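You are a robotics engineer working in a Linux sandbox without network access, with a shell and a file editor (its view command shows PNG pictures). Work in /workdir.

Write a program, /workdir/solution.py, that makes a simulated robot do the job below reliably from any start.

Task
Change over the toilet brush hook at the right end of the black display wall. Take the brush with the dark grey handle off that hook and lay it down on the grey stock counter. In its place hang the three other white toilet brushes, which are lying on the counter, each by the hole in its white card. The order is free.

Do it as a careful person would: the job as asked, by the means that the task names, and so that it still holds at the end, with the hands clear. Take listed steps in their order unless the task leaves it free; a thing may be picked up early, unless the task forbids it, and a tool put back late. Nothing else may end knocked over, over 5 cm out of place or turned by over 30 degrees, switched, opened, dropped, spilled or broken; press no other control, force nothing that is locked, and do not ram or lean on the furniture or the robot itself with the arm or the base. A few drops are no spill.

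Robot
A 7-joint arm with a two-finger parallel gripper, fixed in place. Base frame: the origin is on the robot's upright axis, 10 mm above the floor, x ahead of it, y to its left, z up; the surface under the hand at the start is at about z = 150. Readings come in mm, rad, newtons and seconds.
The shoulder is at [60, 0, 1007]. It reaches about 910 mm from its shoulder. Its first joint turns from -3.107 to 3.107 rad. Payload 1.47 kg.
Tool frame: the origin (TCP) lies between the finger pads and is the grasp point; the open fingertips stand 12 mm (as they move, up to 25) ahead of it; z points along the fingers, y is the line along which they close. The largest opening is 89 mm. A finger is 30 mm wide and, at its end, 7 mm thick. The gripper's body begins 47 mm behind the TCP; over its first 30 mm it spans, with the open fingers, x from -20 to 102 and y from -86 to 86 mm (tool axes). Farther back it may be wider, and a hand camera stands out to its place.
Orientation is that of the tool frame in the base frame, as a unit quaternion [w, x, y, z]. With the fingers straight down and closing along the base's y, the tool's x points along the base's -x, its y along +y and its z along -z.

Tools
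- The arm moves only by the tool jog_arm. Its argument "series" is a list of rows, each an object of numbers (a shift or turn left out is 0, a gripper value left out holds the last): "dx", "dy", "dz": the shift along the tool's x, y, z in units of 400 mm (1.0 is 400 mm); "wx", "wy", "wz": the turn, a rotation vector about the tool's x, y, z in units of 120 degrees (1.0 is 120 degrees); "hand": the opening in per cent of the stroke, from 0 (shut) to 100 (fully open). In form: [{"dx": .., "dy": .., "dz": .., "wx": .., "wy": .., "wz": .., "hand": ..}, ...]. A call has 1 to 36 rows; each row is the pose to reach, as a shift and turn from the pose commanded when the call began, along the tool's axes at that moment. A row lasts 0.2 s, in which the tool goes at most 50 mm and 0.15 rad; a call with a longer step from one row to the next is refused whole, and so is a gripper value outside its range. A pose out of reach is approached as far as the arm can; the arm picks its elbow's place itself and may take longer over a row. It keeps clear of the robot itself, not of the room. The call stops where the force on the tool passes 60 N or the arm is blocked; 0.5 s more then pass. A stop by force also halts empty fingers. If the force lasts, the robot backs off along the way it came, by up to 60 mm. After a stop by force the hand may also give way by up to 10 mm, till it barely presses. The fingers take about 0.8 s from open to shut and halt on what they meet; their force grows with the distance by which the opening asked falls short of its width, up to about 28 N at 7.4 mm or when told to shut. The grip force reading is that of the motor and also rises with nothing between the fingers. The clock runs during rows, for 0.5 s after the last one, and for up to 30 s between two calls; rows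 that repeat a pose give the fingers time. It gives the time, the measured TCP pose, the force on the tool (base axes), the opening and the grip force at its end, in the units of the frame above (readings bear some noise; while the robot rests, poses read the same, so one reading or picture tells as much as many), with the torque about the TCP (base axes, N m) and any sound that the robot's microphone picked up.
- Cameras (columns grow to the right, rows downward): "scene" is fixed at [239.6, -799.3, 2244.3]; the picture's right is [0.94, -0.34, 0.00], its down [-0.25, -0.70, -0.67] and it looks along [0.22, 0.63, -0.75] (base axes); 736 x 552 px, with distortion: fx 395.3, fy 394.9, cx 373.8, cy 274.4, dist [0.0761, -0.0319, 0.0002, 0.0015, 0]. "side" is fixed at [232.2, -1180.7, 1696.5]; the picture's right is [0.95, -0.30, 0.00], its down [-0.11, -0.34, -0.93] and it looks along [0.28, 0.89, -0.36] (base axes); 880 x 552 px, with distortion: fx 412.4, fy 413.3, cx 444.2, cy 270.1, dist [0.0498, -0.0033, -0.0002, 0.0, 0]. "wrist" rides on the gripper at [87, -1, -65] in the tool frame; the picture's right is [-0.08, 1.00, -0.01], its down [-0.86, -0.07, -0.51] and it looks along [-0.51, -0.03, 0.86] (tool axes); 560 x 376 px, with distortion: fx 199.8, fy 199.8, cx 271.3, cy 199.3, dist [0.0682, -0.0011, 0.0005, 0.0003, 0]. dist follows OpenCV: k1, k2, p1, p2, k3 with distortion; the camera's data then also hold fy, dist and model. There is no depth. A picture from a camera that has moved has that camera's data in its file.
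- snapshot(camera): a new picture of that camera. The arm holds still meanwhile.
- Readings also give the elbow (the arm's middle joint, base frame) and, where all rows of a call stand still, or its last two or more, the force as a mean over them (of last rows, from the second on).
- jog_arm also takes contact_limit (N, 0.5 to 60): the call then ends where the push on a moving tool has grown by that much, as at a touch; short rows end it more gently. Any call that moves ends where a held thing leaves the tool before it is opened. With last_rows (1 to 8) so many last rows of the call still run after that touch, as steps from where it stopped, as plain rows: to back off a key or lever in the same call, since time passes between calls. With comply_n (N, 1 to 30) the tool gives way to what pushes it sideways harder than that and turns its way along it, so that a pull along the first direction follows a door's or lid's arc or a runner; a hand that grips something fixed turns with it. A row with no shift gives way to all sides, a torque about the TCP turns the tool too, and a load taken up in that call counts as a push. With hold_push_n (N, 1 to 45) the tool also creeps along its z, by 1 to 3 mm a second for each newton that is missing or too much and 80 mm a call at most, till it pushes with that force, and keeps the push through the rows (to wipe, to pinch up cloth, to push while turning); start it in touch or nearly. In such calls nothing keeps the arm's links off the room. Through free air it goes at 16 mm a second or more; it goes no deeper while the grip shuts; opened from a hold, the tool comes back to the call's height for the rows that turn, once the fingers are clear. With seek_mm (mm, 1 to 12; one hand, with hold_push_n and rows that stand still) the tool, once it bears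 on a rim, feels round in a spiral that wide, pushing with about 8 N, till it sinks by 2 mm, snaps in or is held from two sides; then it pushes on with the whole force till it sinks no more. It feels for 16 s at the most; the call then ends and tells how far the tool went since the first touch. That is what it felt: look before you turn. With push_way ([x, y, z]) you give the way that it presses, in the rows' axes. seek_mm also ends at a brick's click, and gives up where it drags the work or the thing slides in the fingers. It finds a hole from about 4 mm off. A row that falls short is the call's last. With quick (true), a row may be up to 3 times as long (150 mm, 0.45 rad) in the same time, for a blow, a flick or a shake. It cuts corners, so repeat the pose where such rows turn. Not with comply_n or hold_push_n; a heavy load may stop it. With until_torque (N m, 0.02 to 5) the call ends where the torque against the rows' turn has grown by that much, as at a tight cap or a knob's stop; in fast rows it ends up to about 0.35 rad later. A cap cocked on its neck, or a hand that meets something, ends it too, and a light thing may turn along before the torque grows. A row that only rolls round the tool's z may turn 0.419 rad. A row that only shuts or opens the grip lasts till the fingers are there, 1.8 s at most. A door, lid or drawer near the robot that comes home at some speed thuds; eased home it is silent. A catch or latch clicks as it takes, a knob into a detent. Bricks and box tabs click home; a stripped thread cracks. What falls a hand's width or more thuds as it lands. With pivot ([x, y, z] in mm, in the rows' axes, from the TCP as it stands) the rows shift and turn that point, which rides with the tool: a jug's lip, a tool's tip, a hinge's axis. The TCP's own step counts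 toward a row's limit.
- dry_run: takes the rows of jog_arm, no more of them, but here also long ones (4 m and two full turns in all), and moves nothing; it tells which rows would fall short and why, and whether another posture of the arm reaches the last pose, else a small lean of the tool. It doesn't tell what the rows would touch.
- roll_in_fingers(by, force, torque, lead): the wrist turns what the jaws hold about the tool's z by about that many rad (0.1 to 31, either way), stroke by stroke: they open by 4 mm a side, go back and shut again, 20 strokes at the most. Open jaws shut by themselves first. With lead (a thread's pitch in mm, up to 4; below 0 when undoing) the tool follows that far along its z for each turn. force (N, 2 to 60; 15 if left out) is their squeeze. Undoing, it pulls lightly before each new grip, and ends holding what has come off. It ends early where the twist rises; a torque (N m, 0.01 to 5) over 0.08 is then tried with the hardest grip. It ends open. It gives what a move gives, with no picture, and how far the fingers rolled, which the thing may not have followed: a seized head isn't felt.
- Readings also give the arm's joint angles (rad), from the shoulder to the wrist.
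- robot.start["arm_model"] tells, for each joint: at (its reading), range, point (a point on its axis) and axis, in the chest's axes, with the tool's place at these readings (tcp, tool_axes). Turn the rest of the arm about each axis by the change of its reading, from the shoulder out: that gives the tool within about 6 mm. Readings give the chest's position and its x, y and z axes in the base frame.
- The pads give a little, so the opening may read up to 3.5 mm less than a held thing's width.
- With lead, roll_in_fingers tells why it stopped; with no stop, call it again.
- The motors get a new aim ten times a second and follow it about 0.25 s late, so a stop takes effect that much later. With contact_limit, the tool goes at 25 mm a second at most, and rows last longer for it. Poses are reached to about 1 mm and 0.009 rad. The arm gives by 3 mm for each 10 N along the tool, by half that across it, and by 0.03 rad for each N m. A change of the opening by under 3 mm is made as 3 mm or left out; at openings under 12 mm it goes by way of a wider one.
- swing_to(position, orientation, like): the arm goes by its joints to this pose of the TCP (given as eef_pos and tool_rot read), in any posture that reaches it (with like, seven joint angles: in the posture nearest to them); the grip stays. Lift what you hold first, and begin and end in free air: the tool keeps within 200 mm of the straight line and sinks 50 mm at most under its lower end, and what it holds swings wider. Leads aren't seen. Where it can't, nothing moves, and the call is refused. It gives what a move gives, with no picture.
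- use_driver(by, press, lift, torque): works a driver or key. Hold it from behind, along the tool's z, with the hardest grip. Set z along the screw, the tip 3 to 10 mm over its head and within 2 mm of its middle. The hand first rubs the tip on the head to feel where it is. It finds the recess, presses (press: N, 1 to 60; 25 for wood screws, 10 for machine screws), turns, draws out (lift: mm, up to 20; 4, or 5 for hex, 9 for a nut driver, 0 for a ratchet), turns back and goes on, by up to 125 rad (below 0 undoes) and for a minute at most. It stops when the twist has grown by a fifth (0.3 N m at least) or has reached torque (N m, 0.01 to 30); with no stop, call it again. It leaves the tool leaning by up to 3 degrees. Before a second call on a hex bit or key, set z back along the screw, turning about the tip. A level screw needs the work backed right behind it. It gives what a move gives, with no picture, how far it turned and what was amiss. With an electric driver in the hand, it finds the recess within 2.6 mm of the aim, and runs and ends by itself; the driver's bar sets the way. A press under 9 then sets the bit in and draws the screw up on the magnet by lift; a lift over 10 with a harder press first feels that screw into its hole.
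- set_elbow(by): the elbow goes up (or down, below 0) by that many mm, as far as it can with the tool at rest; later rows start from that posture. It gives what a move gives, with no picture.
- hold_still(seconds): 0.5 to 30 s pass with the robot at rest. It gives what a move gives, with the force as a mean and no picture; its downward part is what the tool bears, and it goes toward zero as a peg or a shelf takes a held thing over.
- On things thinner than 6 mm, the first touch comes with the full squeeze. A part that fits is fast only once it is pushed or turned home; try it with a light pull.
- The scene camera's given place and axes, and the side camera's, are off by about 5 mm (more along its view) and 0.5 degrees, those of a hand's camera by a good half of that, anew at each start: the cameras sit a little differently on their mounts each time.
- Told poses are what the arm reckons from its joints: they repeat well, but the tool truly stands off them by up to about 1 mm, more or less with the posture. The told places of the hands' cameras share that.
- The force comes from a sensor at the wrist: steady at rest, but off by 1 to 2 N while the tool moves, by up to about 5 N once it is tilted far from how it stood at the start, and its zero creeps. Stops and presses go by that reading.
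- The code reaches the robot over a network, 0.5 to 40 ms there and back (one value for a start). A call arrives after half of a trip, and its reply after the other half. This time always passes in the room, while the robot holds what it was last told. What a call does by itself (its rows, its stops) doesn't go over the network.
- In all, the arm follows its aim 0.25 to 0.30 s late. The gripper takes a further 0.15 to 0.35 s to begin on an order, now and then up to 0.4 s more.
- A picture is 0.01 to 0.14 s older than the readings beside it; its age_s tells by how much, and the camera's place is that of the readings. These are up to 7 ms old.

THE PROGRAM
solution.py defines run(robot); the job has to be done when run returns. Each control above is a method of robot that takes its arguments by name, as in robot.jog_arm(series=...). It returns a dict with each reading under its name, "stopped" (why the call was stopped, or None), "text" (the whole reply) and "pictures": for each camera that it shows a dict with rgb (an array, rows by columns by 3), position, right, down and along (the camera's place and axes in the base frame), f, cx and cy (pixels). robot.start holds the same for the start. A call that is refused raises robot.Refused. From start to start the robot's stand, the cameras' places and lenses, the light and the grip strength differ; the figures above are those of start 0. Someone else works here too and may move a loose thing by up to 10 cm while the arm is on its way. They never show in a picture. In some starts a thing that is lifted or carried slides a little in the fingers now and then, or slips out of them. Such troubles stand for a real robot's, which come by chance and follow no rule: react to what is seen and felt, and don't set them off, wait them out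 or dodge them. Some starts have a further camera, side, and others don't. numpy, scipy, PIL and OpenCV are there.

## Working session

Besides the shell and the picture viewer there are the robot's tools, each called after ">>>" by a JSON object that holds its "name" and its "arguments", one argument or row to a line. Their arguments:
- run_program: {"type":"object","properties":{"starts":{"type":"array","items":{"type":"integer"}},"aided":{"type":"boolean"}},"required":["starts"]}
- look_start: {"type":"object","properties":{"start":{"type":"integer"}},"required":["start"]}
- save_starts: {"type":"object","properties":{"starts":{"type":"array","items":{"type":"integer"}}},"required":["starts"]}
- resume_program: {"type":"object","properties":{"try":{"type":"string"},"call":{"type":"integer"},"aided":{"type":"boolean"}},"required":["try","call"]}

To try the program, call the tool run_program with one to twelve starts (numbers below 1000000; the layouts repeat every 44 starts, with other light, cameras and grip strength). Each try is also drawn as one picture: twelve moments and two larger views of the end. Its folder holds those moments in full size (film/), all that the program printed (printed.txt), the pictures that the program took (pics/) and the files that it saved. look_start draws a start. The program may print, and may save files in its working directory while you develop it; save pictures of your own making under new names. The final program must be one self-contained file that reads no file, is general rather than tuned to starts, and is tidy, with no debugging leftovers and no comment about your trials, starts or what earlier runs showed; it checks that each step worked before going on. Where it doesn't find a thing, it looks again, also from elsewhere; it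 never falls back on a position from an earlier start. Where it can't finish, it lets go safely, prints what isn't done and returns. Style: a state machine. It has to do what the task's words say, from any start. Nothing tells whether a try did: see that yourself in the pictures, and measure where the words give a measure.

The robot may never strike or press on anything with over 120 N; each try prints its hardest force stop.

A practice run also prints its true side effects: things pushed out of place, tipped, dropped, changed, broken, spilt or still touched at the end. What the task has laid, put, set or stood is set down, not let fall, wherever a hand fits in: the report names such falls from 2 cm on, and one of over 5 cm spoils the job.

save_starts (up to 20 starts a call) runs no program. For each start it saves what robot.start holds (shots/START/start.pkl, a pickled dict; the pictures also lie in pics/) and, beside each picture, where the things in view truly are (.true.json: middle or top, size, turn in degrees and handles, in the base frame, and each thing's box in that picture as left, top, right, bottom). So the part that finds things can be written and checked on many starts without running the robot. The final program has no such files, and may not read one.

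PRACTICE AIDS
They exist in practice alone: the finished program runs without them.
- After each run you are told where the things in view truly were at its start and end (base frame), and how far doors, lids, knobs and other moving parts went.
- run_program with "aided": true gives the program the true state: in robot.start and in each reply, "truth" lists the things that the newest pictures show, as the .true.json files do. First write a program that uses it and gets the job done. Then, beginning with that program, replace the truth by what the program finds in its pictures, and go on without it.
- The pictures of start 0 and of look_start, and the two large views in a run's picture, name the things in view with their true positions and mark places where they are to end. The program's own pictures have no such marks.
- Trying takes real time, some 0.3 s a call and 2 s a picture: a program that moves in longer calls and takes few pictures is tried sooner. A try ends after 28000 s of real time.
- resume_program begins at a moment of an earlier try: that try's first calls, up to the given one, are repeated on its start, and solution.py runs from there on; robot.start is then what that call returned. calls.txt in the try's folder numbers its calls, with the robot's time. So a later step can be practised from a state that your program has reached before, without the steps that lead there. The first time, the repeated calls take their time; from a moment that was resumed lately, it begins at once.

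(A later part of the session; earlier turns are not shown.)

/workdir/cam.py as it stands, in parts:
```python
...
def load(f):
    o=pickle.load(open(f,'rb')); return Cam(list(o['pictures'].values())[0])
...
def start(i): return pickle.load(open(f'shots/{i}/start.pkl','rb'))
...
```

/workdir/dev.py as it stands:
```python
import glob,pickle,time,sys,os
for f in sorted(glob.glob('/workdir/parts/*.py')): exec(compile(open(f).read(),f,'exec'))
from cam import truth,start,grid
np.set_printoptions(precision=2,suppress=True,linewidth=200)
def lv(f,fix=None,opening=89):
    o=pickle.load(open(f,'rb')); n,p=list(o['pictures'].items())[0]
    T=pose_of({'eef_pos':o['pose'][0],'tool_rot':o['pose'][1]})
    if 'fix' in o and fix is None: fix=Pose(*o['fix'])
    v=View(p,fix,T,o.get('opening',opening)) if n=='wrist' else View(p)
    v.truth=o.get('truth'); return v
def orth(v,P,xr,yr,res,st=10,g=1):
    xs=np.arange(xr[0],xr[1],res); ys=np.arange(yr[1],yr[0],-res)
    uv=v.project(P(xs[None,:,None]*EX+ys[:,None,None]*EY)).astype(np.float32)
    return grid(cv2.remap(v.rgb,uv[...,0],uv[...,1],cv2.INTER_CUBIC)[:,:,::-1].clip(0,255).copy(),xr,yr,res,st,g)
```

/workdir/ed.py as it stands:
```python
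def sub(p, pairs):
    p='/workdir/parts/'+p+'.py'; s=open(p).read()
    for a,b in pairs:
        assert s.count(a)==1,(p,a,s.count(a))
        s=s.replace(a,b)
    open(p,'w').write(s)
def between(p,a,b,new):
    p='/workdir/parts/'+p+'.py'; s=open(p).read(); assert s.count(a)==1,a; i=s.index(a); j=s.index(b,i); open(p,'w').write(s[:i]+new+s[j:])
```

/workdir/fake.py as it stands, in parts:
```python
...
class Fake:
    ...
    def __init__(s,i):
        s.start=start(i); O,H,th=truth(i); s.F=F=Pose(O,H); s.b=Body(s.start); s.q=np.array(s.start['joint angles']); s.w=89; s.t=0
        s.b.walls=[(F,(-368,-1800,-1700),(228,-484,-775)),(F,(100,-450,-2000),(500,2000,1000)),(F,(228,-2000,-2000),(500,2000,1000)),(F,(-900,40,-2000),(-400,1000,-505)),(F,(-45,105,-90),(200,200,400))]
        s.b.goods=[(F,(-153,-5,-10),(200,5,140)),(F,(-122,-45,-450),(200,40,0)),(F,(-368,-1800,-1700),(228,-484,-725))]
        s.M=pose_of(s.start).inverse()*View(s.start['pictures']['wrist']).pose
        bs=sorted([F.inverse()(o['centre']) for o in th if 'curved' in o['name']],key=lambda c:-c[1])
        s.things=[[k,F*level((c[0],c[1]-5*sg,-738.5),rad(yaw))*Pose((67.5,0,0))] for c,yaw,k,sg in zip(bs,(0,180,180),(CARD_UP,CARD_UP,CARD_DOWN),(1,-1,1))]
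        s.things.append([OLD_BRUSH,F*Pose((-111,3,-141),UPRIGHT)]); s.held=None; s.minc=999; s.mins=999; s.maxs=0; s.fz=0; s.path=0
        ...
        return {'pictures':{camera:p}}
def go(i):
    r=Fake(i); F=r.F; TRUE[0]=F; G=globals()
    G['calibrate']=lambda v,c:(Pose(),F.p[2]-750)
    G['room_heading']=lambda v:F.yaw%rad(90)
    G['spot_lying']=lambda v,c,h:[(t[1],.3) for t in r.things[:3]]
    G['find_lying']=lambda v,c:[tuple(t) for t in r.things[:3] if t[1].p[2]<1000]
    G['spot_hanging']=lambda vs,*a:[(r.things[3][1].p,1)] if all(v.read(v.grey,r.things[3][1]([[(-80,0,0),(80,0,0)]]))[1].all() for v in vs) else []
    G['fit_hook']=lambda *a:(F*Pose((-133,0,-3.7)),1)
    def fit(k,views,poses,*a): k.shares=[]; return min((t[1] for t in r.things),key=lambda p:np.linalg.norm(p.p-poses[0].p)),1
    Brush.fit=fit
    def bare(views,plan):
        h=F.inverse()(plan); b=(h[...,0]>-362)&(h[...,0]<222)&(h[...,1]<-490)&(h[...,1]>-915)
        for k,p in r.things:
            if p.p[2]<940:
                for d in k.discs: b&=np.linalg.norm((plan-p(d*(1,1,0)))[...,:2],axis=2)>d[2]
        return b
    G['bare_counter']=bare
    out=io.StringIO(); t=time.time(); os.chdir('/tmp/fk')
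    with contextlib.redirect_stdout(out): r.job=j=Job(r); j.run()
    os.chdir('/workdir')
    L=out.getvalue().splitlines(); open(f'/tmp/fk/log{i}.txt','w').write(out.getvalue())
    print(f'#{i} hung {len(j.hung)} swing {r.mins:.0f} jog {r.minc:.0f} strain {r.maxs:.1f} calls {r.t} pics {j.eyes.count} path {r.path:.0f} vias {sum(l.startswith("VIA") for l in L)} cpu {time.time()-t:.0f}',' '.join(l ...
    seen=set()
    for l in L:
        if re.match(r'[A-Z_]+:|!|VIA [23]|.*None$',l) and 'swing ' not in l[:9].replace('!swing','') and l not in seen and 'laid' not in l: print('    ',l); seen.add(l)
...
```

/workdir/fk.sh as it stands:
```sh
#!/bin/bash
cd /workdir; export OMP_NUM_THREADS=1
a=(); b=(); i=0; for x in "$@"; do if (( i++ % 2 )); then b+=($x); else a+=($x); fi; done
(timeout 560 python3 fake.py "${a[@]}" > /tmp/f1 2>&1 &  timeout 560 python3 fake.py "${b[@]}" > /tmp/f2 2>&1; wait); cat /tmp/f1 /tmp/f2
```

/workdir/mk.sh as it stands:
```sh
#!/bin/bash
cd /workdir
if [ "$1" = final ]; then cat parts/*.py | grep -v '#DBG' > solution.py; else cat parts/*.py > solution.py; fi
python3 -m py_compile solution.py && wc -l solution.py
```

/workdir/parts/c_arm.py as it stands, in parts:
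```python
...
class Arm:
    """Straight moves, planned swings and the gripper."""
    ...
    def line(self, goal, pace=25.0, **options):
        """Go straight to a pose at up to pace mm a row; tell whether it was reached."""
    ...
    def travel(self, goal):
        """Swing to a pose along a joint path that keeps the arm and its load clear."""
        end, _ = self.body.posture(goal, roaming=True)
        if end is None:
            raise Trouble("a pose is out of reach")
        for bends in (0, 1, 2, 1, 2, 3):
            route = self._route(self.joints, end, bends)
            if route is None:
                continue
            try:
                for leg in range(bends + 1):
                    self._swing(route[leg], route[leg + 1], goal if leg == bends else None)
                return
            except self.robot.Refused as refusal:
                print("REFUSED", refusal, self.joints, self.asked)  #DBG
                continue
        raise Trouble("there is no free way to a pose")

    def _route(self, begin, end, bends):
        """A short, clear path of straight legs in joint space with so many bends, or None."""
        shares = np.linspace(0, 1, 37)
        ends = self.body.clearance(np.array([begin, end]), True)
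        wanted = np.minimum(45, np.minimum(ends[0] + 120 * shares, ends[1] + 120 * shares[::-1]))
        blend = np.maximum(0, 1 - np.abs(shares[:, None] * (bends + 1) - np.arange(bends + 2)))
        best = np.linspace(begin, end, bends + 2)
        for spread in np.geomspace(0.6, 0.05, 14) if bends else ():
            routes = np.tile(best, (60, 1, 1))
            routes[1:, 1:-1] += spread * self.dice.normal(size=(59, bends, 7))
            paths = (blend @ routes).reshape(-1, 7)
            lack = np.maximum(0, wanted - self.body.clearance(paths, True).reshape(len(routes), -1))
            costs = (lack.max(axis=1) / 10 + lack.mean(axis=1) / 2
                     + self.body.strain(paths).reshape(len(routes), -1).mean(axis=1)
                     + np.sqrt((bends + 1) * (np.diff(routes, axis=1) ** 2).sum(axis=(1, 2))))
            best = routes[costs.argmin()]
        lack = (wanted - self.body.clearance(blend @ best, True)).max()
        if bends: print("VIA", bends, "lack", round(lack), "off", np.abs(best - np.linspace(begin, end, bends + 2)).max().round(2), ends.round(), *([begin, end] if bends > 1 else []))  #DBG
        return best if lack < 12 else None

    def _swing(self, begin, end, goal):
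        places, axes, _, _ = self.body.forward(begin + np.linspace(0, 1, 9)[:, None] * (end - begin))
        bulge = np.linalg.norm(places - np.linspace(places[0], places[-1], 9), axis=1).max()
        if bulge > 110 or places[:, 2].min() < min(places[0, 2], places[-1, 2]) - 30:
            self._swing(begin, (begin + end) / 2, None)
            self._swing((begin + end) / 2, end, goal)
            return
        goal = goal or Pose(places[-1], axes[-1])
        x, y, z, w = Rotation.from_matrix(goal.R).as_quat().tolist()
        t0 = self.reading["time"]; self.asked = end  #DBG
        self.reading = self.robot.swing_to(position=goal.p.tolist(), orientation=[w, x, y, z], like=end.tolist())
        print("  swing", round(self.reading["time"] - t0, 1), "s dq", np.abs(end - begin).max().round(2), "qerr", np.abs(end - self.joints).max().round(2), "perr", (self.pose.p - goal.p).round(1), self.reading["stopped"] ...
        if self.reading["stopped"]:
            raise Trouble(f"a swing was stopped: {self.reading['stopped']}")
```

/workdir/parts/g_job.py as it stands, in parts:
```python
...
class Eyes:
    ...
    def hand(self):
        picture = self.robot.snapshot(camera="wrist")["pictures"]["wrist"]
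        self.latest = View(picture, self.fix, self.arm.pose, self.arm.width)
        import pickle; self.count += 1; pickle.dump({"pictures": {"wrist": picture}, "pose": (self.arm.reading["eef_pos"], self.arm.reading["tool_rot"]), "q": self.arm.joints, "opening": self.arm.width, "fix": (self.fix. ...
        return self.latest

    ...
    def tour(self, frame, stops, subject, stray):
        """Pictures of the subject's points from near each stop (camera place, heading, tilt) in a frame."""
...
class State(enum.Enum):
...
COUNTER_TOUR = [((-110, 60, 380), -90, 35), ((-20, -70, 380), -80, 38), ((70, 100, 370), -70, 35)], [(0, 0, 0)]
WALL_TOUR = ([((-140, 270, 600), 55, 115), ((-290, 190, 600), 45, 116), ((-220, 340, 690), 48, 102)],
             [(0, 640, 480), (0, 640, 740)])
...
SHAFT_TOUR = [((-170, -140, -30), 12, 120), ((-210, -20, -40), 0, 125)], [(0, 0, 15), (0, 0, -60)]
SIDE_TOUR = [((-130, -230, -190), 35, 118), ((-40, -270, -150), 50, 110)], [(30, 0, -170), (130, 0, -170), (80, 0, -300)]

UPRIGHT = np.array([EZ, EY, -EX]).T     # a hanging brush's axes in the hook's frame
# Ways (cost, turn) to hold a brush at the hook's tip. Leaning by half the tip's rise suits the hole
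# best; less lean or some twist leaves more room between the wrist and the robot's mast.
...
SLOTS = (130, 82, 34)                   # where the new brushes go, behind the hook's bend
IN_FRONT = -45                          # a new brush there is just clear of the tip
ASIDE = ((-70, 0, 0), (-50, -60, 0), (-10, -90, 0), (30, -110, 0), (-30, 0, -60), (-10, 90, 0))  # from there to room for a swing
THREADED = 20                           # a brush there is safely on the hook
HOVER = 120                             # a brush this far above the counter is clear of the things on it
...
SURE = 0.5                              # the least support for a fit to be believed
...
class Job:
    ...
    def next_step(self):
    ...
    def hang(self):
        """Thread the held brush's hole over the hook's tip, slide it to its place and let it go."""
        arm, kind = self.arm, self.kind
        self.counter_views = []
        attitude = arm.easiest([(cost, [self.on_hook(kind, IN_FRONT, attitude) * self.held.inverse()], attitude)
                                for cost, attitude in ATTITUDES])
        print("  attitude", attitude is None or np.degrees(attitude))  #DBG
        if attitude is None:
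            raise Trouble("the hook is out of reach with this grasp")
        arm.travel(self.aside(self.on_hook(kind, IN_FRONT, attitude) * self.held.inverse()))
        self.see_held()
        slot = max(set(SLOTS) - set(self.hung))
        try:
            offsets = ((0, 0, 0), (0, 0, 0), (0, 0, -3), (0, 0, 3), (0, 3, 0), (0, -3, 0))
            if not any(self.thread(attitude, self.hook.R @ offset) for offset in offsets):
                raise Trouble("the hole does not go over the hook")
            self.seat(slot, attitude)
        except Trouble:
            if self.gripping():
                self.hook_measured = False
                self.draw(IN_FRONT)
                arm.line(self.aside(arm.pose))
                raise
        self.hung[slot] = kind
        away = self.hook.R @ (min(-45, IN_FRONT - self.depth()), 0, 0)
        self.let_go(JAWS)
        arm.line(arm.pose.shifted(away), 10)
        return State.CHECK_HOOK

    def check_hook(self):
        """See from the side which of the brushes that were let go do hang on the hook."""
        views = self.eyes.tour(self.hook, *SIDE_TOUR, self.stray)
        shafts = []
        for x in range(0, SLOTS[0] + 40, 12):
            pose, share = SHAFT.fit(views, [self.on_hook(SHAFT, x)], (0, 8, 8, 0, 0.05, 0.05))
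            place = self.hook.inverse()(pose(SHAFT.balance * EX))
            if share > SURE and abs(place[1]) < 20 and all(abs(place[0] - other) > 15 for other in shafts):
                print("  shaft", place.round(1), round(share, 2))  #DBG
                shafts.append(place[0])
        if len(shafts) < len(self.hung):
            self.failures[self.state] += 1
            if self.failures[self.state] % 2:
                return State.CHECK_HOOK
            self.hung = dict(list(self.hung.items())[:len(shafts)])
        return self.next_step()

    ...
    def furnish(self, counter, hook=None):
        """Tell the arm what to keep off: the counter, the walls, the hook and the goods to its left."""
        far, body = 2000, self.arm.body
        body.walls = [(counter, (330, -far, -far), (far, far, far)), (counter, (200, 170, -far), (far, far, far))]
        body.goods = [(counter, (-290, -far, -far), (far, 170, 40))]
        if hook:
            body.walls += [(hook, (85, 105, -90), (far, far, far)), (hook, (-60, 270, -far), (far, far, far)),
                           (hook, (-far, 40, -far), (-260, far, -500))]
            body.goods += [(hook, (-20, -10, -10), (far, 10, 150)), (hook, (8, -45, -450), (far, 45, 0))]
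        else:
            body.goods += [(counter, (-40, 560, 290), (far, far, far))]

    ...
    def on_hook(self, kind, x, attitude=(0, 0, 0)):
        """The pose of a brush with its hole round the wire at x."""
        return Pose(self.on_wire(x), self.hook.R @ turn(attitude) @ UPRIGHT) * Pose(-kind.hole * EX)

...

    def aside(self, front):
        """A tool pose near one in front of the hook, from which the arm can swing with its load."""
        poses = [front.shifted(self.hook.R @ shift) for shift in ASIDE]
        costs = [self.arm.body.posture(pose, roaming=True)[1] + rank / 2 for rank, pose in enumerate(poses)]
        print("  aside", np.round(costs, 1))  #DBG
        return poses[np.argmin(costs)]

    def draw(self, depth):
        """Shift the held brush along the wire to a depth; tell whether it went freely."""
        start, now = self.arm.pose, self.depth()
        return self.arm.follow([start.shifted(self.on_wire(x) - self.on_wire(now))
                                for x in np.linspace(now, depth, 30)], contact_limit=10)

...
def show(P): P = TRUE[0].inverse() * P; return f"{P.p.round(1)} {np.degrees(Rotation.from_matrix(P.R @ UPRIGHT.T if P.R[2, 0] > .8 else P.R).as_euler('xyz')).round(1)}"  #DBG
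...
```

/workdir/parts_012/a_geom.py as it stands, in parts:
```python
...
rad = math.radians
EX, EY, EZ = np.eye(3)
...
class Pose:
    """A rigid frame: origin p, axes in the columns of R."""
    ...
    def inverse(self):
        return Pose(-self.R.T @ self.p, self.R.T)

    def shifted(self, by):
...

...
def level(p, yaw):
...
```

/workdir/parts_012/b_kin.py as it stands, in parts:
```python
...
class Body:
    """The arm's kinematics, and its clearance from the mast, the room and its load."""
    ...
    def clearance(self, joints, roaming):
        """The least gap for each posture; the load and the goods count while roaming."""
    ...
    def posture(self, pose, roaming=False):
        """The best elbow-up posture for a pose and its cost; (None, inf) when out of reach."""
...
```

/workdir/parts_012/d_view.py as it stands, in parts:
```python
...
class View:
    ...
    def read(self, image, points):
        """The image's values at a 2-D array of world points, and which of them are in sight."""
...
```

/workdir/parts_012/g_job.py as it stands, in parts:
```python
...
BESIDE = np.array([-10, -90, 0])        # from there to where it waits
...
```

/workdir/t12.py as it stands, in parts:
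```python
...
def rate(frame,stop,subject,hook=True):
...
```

```bash
cd /workdir && python3 - <<'E'
from ed import *
between('c_arm','    def _route','    def _swing','''    def _route(self, begin, end, bends):
        """A short, clear path of straight legs in joint space with so many bends, or None."""
        ends = self.body.clearance(np.array([begin, end]), True)

        def survey(routes, shares):
            """For each route, the clearance that it lacks and its strain at these shares of the way."""
            wanted = np.minimum(45, np.minimum(ends[0] + 120 * shares, ends[1] + 120 * (1 - shares)))
            blend = np.maximum(0, 1 - np.abs(shares[:, None] * (bends + 1) - np.arange(bends + 2)))
            paths, shape = (blend @ routes).reshape(-1, 7), (-1, len(shares))
            return (np.maximum(0, wanted - self.body.clearance(paths, True).reshape(shape)),
                    self.body.strain(paths).reshape(shape))

        best = np.linspace(begin, end, bends + 2)
        for spread in np.geomspace(0.6, 0.05, 14) if bends else ():
            routes = np.tile(best, (60, 1, 1))
            routes[1:, 1:-1] += spread * self.dice.normal(size=(59, bends, 7))
            lack, strain = survey(routes, np.linspace(0, 1, 49))
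            length = np.sqrt((bends + 1) * (np.diff(routes, axis=1) ** 2).sum(axis=(1, 2)))
            best = routes[np.argmin(lack.max(axis=1) / 10 + lack.mean(axis=1) / 2 + strain.mean(axis=1) + length)]
        lack = survey(best, np.linspace(0, 1, 241))[0].max()
        if bends: print("VIA", bends, "lack", round(lack), "off", np.abs(best - np.linspace(begin, end, bends + 2)).max().round(2), ends.round(), *([begin, end] if bends > 1 else []))  #DBG
        return best if lack < 12 else None

''')
between('g_job','    def aside(self, front)','    def draw','''    def aside(self, front):
        """A tool pose in front of the hook, turned to the right about the wrist to make room for a swing."""
        wrist = Pose(front(Body.WRIST))
        return wrist * level((0, 0, 0), rad(-22)) * wrist.inverse() * front

''')
between('g_job','ASIDE = (','THREADED =','')
between('g_job','SIDE_TOUR = [','\nUPRIGHT = np','')
between('g_job','''        arm.line(arm.pose.shifted(away), 10)
''','''        shafts = []''','''        arm.line(arm.pose.shifted(away), 10)
        guesses = [self.on_hook(kind, slot, (0, rad(swing), 0)) for swing in (0, -4, 4)]
        pose, share = kind.fit([self.eyes.hand()], guesses, (3, 8, 8, 0.2, 0.05, 0.05))
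        hole = self.hook.inverse()(pose(kind.hole * EX))
        print("  hangs", hole.round(1), kind.shares, show(pose))  #DBG
        if share < SURE or np.linalg.norm(hole[1:]) > 12 or len(self.hung) == len(SLOTS):
            return State.CHECK_HOOK
        return self.next_step()

    def check_hook(self):
        """Count from the side how many of the brushes that were let go do hang on the hook."""
        views = self.eyes.tour(self.counter, *WALL_TOUR, self.stray)
''')
sub('g_job',[('''        body.goods = [(counter, (-290, -far, -far), (far, 170, 40))]
''','''        body.goods = [(counter, (-290, -far, -far), (far, 170, 40)), (counter, (-far, -far, -far), (far, far, -70))]
'''),
('''            body.goods += [(counter, (-40, 560, 290), (far, far, far))]''','''            body.goods += [(counter, (-40, 560, 290), (far, far, far)), (counter, (-far, 640, -far), (-240, far, 260))]''')])
E
./fk.sh 10 24 21 9 14 34 6 16 4 31 | cut -c1-200; cat > t14.py <<'E'
from t12 import *
for st in WALL_TOUR[0]+[((-220,200,600),45,114),((-230,160,600),45,114),((-180,270,700),45,100),((-200,250,720),40,100),((-130,250,560),55,118)]:
    rate('C',st,[(4,640,480),(4,640,740)],False)
E
OMP_NUM_THREADS=1 timeout 200 python3 t14.py
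```

```text
#10 hung 3 swing 14 jog 21 strain 3.7 calls 153 pics 74 path 75 vias 14 cpu 25 35 T 35 T 0 Fa 35 T []
     VIA 2 lack 3 off 1.02 [41. 54.] [ 0.4  -0.91  0.3   2.48 -2.17  0.91  2.18] [-1.63 -0.59  0.6   2.04 -0.05  1.12  0.68]
     VIA 2 lack 0 off 1.19 [41. 54.] [ 0.4  -0.91  0.3   2.48 -2.17  0.91  2.18] [-1.63 -0.59  0.6   2.04 -0.05  1.12  0.68]
     VIA 2 lack 0 off 1.26 [41. 65.] [ 0.4  -0.91  0.3   2.48 -2.17  0.91  2.18] [-1.79 -0.53  0.3   2.08  2.09  2.33 -1.31]
#21 hung 3 swing 7 jog 7 strain 3.7 calls 149 pics 66 path 76 vias 27 cpu 38 40 T 35 T 20 T [' 10.  0.']
     !swing clearance 7 HANG k 19 box 6 sphere 18 [-200. -115.   11.] 59 call 120
     VIA 2 lack 19 off 1.08 [41. 54.] [ 1.96 -0.83 -0.3   2.39 -2.15  1.8   1.5 ] [-1.88 -0.71  0.3   2.21  2.27  2.48 -1.13]
     VIA 2 lack 20 off 0.88 [41. 54.] [ 1.96 -0.83 -0.3   2.39 -2.15  1.8   1.5 ] [-1.88 -0.71  0.3   2.21  2.27  2.48 -1.13]
     VIA 3 lack 6 off 1.59 [41. 54.] [ 1.96 -0.83 -0.3   2.39 -2.15  1.8   1.5 ] [-1.88 -0.71  0.3   2.21  2.27  2.48 -1.13]
#14 hung 3 swing 10 jog 22 strain 4.0 calls 148 pics 74 path 71 vias 13 cpu 21 40 T 30 T -5 F 35 T []
     VIA 2 lack 12 off 0.91 [41. 71.] [ 0.21 -0.71  0.    2.46 -2.35  1.19  2.11] [-1.73 -0.43  0.    2.01  1.85  1.94 -1.47]
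#6 hung 3 swing -7 jog -6 strain 4.4 calls 154 pics 74 path 69 vias 13 cpu 36 45 T 25 T 5 Fa 45 T ['  7. 10.', '  7. 10.', '  7. 10.']
     !swing clearance -7 HANG k 19 box 6 sphere 18 [-181. -108.   11.] 41 call 86
#4 hung 3 swing 9 jog 9 strain 4.0 calls 138 pics 63 path 60 vias 26 cpu 41 35 T 35 T 20 T [' 10.  0.', ' 10.  0.', '7. 0.']
     !swing clearance 9 HANG k 19 box 6 sphere 18 [-199. -108.   11.] 54 call 119
     VIA 2 lack 47 off 1.06 [41. 55.] [ 2.12 -0.93 -0.3   2.41 -2.18  1.78  1.42] [-1.71 -0.65  0.3   2.17  2.22  2.47 -1.18]
     VIA 2 lack 29 off 0.95 [41. 55.] [ 2.12 -0.93 -0.3   2.41 -2.18  1.78  1.42] [-1.71 -0.65  0.3   2.17  2.22  2.47 -1.18]
     VIA 3 lack 21 off 1.0 [41. 55.] [ 2.12 -0.93 -0.3   2.41 -2.18  1.78  1.42] [-1.71 -0.65  0.3   2.17  2.22  2.47 -1.18]
     CHECK_HOOK: there is no free way to a pose
     VIA 2 lack 3 off 0.63 [41. 48.] [ 2.12 -0.93 -0.3   2.41 -2.18  1.78  1.42] [-0.09 -0.6  -0.3   2.09 -0.72  1.37  1.16]
#24 hung 3 swing 4 jog 21 strain 3.4 calls 150 pics 74 path 77 vias 14 cpu 24 40 T 35 T 0 Fa 35 T []
     !swing clearance 4 SURVEY k 0 box 6 sphere 11 [-136.  -88. -364.] 4 call 1
     VIA 2 lack 1 off 1.39 [33. 53.] [ 0.47 -0.87  0.3   2.52 -2.3   1.02  2.29] [-1.59 -0.6   0.6   2.04 -0.02  1.1   0.64]
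     VIA 2 lack 3 off 1.06 [41. 53.] [ 0.99 -0.84  0.    2.5  -2.28  1.2   1.97] [-1.59 -0.6   0.6   2.04 -0.02  1.1   0.64]
     VIA 2 lack 1 off 1.34 [41. 68.] [ 0.45 -0.9   0.3   2.48 -2.19  0.91  2.21] [-1.69 -0.5   0.3   2.04  2.07  2.3  -1.32]
#9 hung 3 swing 11 jog 22 strain 4.3 calls 152 pics 74 path 72 vias 15 cpu 23 35 T 35 T 5 Fa 35 T []
     VIA 2 lack 0 off 0.98 [41. 75.] [ 0.21 -0.62  0.    2.42 -2.31  1.3   2.07] [-1.7  -0.43  0.3   2.02 -0.41  1.22  1.08]
     VIA 2 lack 0 off 1.3 [41. 68.] [ 0.21 -0.62  0.    2.42 -2.31  1.3   2.07] [-1.79 -0.56  0.    2.12  1.85  1.89 -1.46]
#34 hung 3 swing 11 jog 23 strain 4.4 calls 153 pics 74 path 73 vias 15 cpu 21 45 T 40 T 10 F 35 T []
#16 hung 3 swing 19 jog 23 strain 4.1 calls 162 pics 82 path 75 vias 12 cpu 22 35 T 10 F 35 T -25  35 T []
#31 hung 3 swing 5 jog 6 strain 4.1 calls 131 pics 66 path 57 vias 13 cpu 27 35 T 35 T 20 T ['7. 0.', '7. 0.', ' 10. 10.']
     !swing clearance 5 HANG k 19 box 6 sphere 18 [-182. -116.   11.] 47 call 108
C ((-140, 270, 600), 55, 115) med 0.0 bad [4, 21, 38] unseen 0 q5 [1.4 2.4]
C ((-290, 190, 600), 45, 116) med 0.0 bad [] unseen 0 q5 [-2.7  2.8]
C ((-220, 340, 690), 48, 102) med 1.7 bad [0, 4, 9, 10, 11, 14, 15, 17, 18, 21, 24, 37] unseen 0 q5 [-1.2  3. ]
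C ((-220, 200, 600), 45, 114) med 0.0 bad [] unseen 0 q5 [1.5 2.5]
C ((-230, 160, 600), 45, 114) med 0.0 bad [] unseen 0 q5 [1.8 2.4]
C ((-180, 270, 700), 45, 100) med 0.0 bad [] unseen 0 q5 [1.5 2.5]
C ((-200, 250, 720), 40, 100) med 0.0 bad [] unseen 7 q5 [1.3 2.6]
C ((-130, 250, 560), 55, 118) med 0.0 bad [37] unseen 0 q5 [1.5 2.5]
```

```bash
cd /workdir && python3 - <<'E'
from ed import *
between('g_job','    def aside(self, front)','    def draw','''    def aside(self, front):
        """The easiest tool pose to the right of one in front of the hook: there is room for a swing."""
        poses = [level(front.p + self.hook.R @ BESIDE, rad(yaw)) * Pose(R=front.R) for yaw in (-20, -10, 0, 10)]
        return min(poses, key=lambda pose: round(self.arm.body.posture(pose)[1], 0))

''')
sub('g_job',[('THREADED = 20 ','''BESIDE = np.array([-15, -105, 0])       # from there to where it waits
THREADED = 20 '''),
('[((-140, 270, 600), 55, 115), ((-290, 190, 600), 45, 116), ((-220, 340, 690), 48, 102)]','[((-140, 260, 580), 55, 114), ((-270, 170, 610), 45, 111), ((-200, 280, 710), 45, 100)]')])
s=open('fake.py').read()
s=s.replace("def go(i):","""_r=Arm._route
def _route(self,begin,end,bends):
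    if bends==2 and not os.path.exists(f:='/tmp/fk/q_%d.pkl'%abs(hash(tuple(np.r_[begin,end].round(1))))):
        b=self.body; pickle.dump((self.robot.i,begin,end,[(f_.p,f_.R,l,h) for f_,l,h in b.walls],[(f_.p,f_.R,l,h) for f_,l,h in b.goods],b.load),open(f,'wb'))
    return _r(self,begin,end,bends)
Arm._route=_route
def go(i):""").replace("s.start=start(i);","s.i=i; s.start=start(i);")
open('fake.py','w').write(s)
E
./fk.sh 10 24 21 9 14 38 6 37 4 31 0 11 15 17 18 | grep -v VIA | cut -c1-200; ls /tmp/fk/q_* | wc -l
```

```text
#10 hung 3 swing 14 jog 21 strain 3.7 calls 154 pics 74 path 74 vias 14 cpu 24 35 T 35 T 0 Fa 35 T []
#21 hung 3 swing 16 jog 16 strain 3.7 calls 145 pics 63 path 66 vias 26 cpu 36 40 T 35 T 20 T [' 10.  0.']
     CHECK_HOOK: there is no free way to a pose
#14 hung 3 swing 10 jog 22 strain 4.0 calls 146 pics 74 path 71 vias 13 cpu 21 40 T 30 T -5 F 35 T []
#6 hung 3 swing 14 jog 9 strain 4.4 calls 152 pics 74 path 68 vias 13 cpu 36 45 T 25 T 5 Fa 45 T ['  7. 10.', '  7. 10.', '  7. 10.']
#4 hung 3 swing 19 jog 18 strain 4.0 calls 141 pics 66 path 67 vias 23 cpu 37 35 T 35 T 20 T [' 10.  0.', ' 10.  0.', '7. 0.']
#0 hung 3 swing 13 jog 23 strain 3.9 calls 144 pics 74 path 63 vias 14 cpu 21 35 T 25 T -10  35 T []
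#15 hung 3 swing 16 jog 22 strain 4.2 calls 152 pics 74 path 72 vias 15 cpu 21 45 T 40 T 5 Fa 40 T []
#18 hung 3 swing 13 jog 21 strain 4.1 calls 143 pics 74 path 65 vias 11 cpu 19 35 T 20 T 0 Fa 35 T []
#24 hung 3 swing 4 jog 21 strain 3.4 calls 152 pics 74 path 75 vias 14 cpu 25 40 T 35 T 0 Fa 35 T []
     !swing clearance 4 SURVEY k 0 box 6 sphere 11 [-136.  -88. -364.] 4 call 1
#9 hung 3 swing 11 jog 22 strain 4.3 calls 151 pics 74 path 70 vias 15 cpu 22 35 T 35 T 5 Fa 35 T []
#38 hung 3 swing 14 jog 20 strain 4.5 calls 144 pics 66 path 68 vias 20 cpu 29 45 T 45 T 25 T [' 10.  5.']
#37 hung 3 swing 20 jog 24 strain 4.4 calls 139 pics 66 path 64 vias 14 cpu 20 40 T 40 T 30 T []
#31 hung 3 swing 14 jog 17 strain 4.1 calls 129 pics 66 path 55 vias 11 cpu 25 35 T 35 T 20 T ['7. 0.', '7. 0.', ' 10. 10.']
#11 hung 3 swing 18 jog 22 strain 3.4 calls 143 pics 74 path 70 vias 11 cpu 19 40 T 35 T -5 F 35 T []
#17 hung 3 swing 11 jog 22 strain 3.8 calls 150 pics 74 path 71 vias 15 cpu 22 40 T 35 T 5 Fa 35 T []
17
```

```bash
cd /workdir && cat > t17.py <<'E'
exec(open('dev.py').read())
Q=[pickle.load(open(f,'rb')) for f in sorted(glob.glob('/tmp/fk/q_*.pkl'))]
dice=np.random.default_rng(1)
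def route(body,begin,end,bends,mode):
    ends = body.clearance(np.array([begin, end]), True)
    def survey(routes, shares):
        wanted = np.minimum(45, np.minimum(ends[0] + 120 * shares, ends[1] + 120 * (1 - shares)))
        blend = np.maximum(0, 1 - np.abs(shares[:, None] * (bends + 1) - np.arange(bends + 2)))
        paths, shape = (blend @ routes).reshape(-1, 7), (-1, len(shares))
        return (np.maximum(0, wanted - body.clearance(paths, True).reshape(shape)), body.strain(paths).reshape(shape))
    best = np.linspace(begin, end, bends + 2)
    it,n,p,s0,s1=mode
    for spread in np.geomspace(s0, s1, it):
        routes = np.tile(best, (n, 1, 1))
        routes[1:, 1:-1] += spread * dice.normal(size=(n-1, bends, 7))*(dice.random((n-1,1,7))<p)
        lack, strain = survey(routes, np.linspace(0, 1, 49))
        length = np.sqrt((bends + 1) * (np.diff(routes, axis=1) ** 2).sum(axis=(1, 2)))
        c=lack.max(axis=1) / 10 + lack.mean(axis=1) / 2 + strain.mean(axis=1) + length
        best = routes[np.argmin(c)]
    return survey(best, np.linspace(0, 1, 241))[0].max(),c.min()
for mode in eval(sys.argv[1]):
  for bends in (1,2):
    R=[];t=time.time()
    for i,a,e,w,g,l in Q:
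        b=Body(start(i)); b.walls=[(Pose(p,R_),lo,hi) for p,R_,lo,hi in w]; b.goods=[(Pose(p,R_),lo,hi) for p,R_,lo,hi in g]; b.load=l
        R.append(route(b,a,e,bends,mode))
    R=np.array(R); print(mode,bends,R[:,0].round().astype(int),R[:,1].mean().round(1),round((time.time()-t)/len(Q),2),flush=True)
E
export OMP_NUM_THREADS=1; (python3 t17.py "[(14,60,1,.6,.05),(28,30,.35,.9,.1)]" & python3 t17.py "[(42,20,.35,1.2,.12),(42,20,.25,.9,.2)]"; wait)
```

```text
(42, 20, 0.35, 1.2, 0.12) 1 [29 31 25 33 50 51 20 36 30 12  0  6 31  0 21  4 25] 9.6 0.69
(14, 60, 1, 0.6, 0.05) 1 [12 29 27  3 49 46 28 41 29  2  2 47 32  0 21 46 23] 9.7 0.81
(42, 20, 0.35, 1.2, 0.12) 2 [ 1 30  0  0  2 47  2  2  5  0  0  0  1  0 77  0  2] 8.0 0.7
(14, 60, 1, 0.6, 0.05) 2 [11  0  0  0  0  2 21  0  0  3  0 51  1  1 19  2  0] 7.7 0.81
(42, 20, 0.25, 0.9, 0.2) 1 [30 32 25  5  5  0 20 40 29 12  4 51 35  0 20  3 28] 9.1 0.71
(28, 30, 0.35, 0.9, 0.1) 1 [30 30 25  4  2  0 18 43 27  2  2  2 30  0 20  2 22] 8.7 0.67
(42, 20, 0.25, 0.9, 0.2) 2 [ 3  0  0  2  1  0 17 46  0  1  0  0  0  0 14  0  4] 7.4 0.7
(28, 30, 0.35, 0.9, 0.1) 2 [ 3  2  4  2  0  1  8  0 31  1  1  0  1  0 18  0  0] 7.3 0.68
```

```bash
cd /workdir && python3 - <<'E'
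from ed import *
sub('c_arm',[('np.geomspace(0.6, 0.05, 14)','np.geomspace(0.9, 0.1, 28)'),('(60, 1, 1)','(30, 1, 1)'),
('self.dice.normal(size=(59, bends, 7))','self.dice.normal(size=(29, bends, 7)) * (self.dice.random((29, 1, 7)) < 0.35)'),
('(0, 1, 2, 1, 2, 3)','(0, 1, 2, 2, 1, 2, 3, 2, 2, 3)')])
E
./mk.sh
```

```text
1321 solution.py
```

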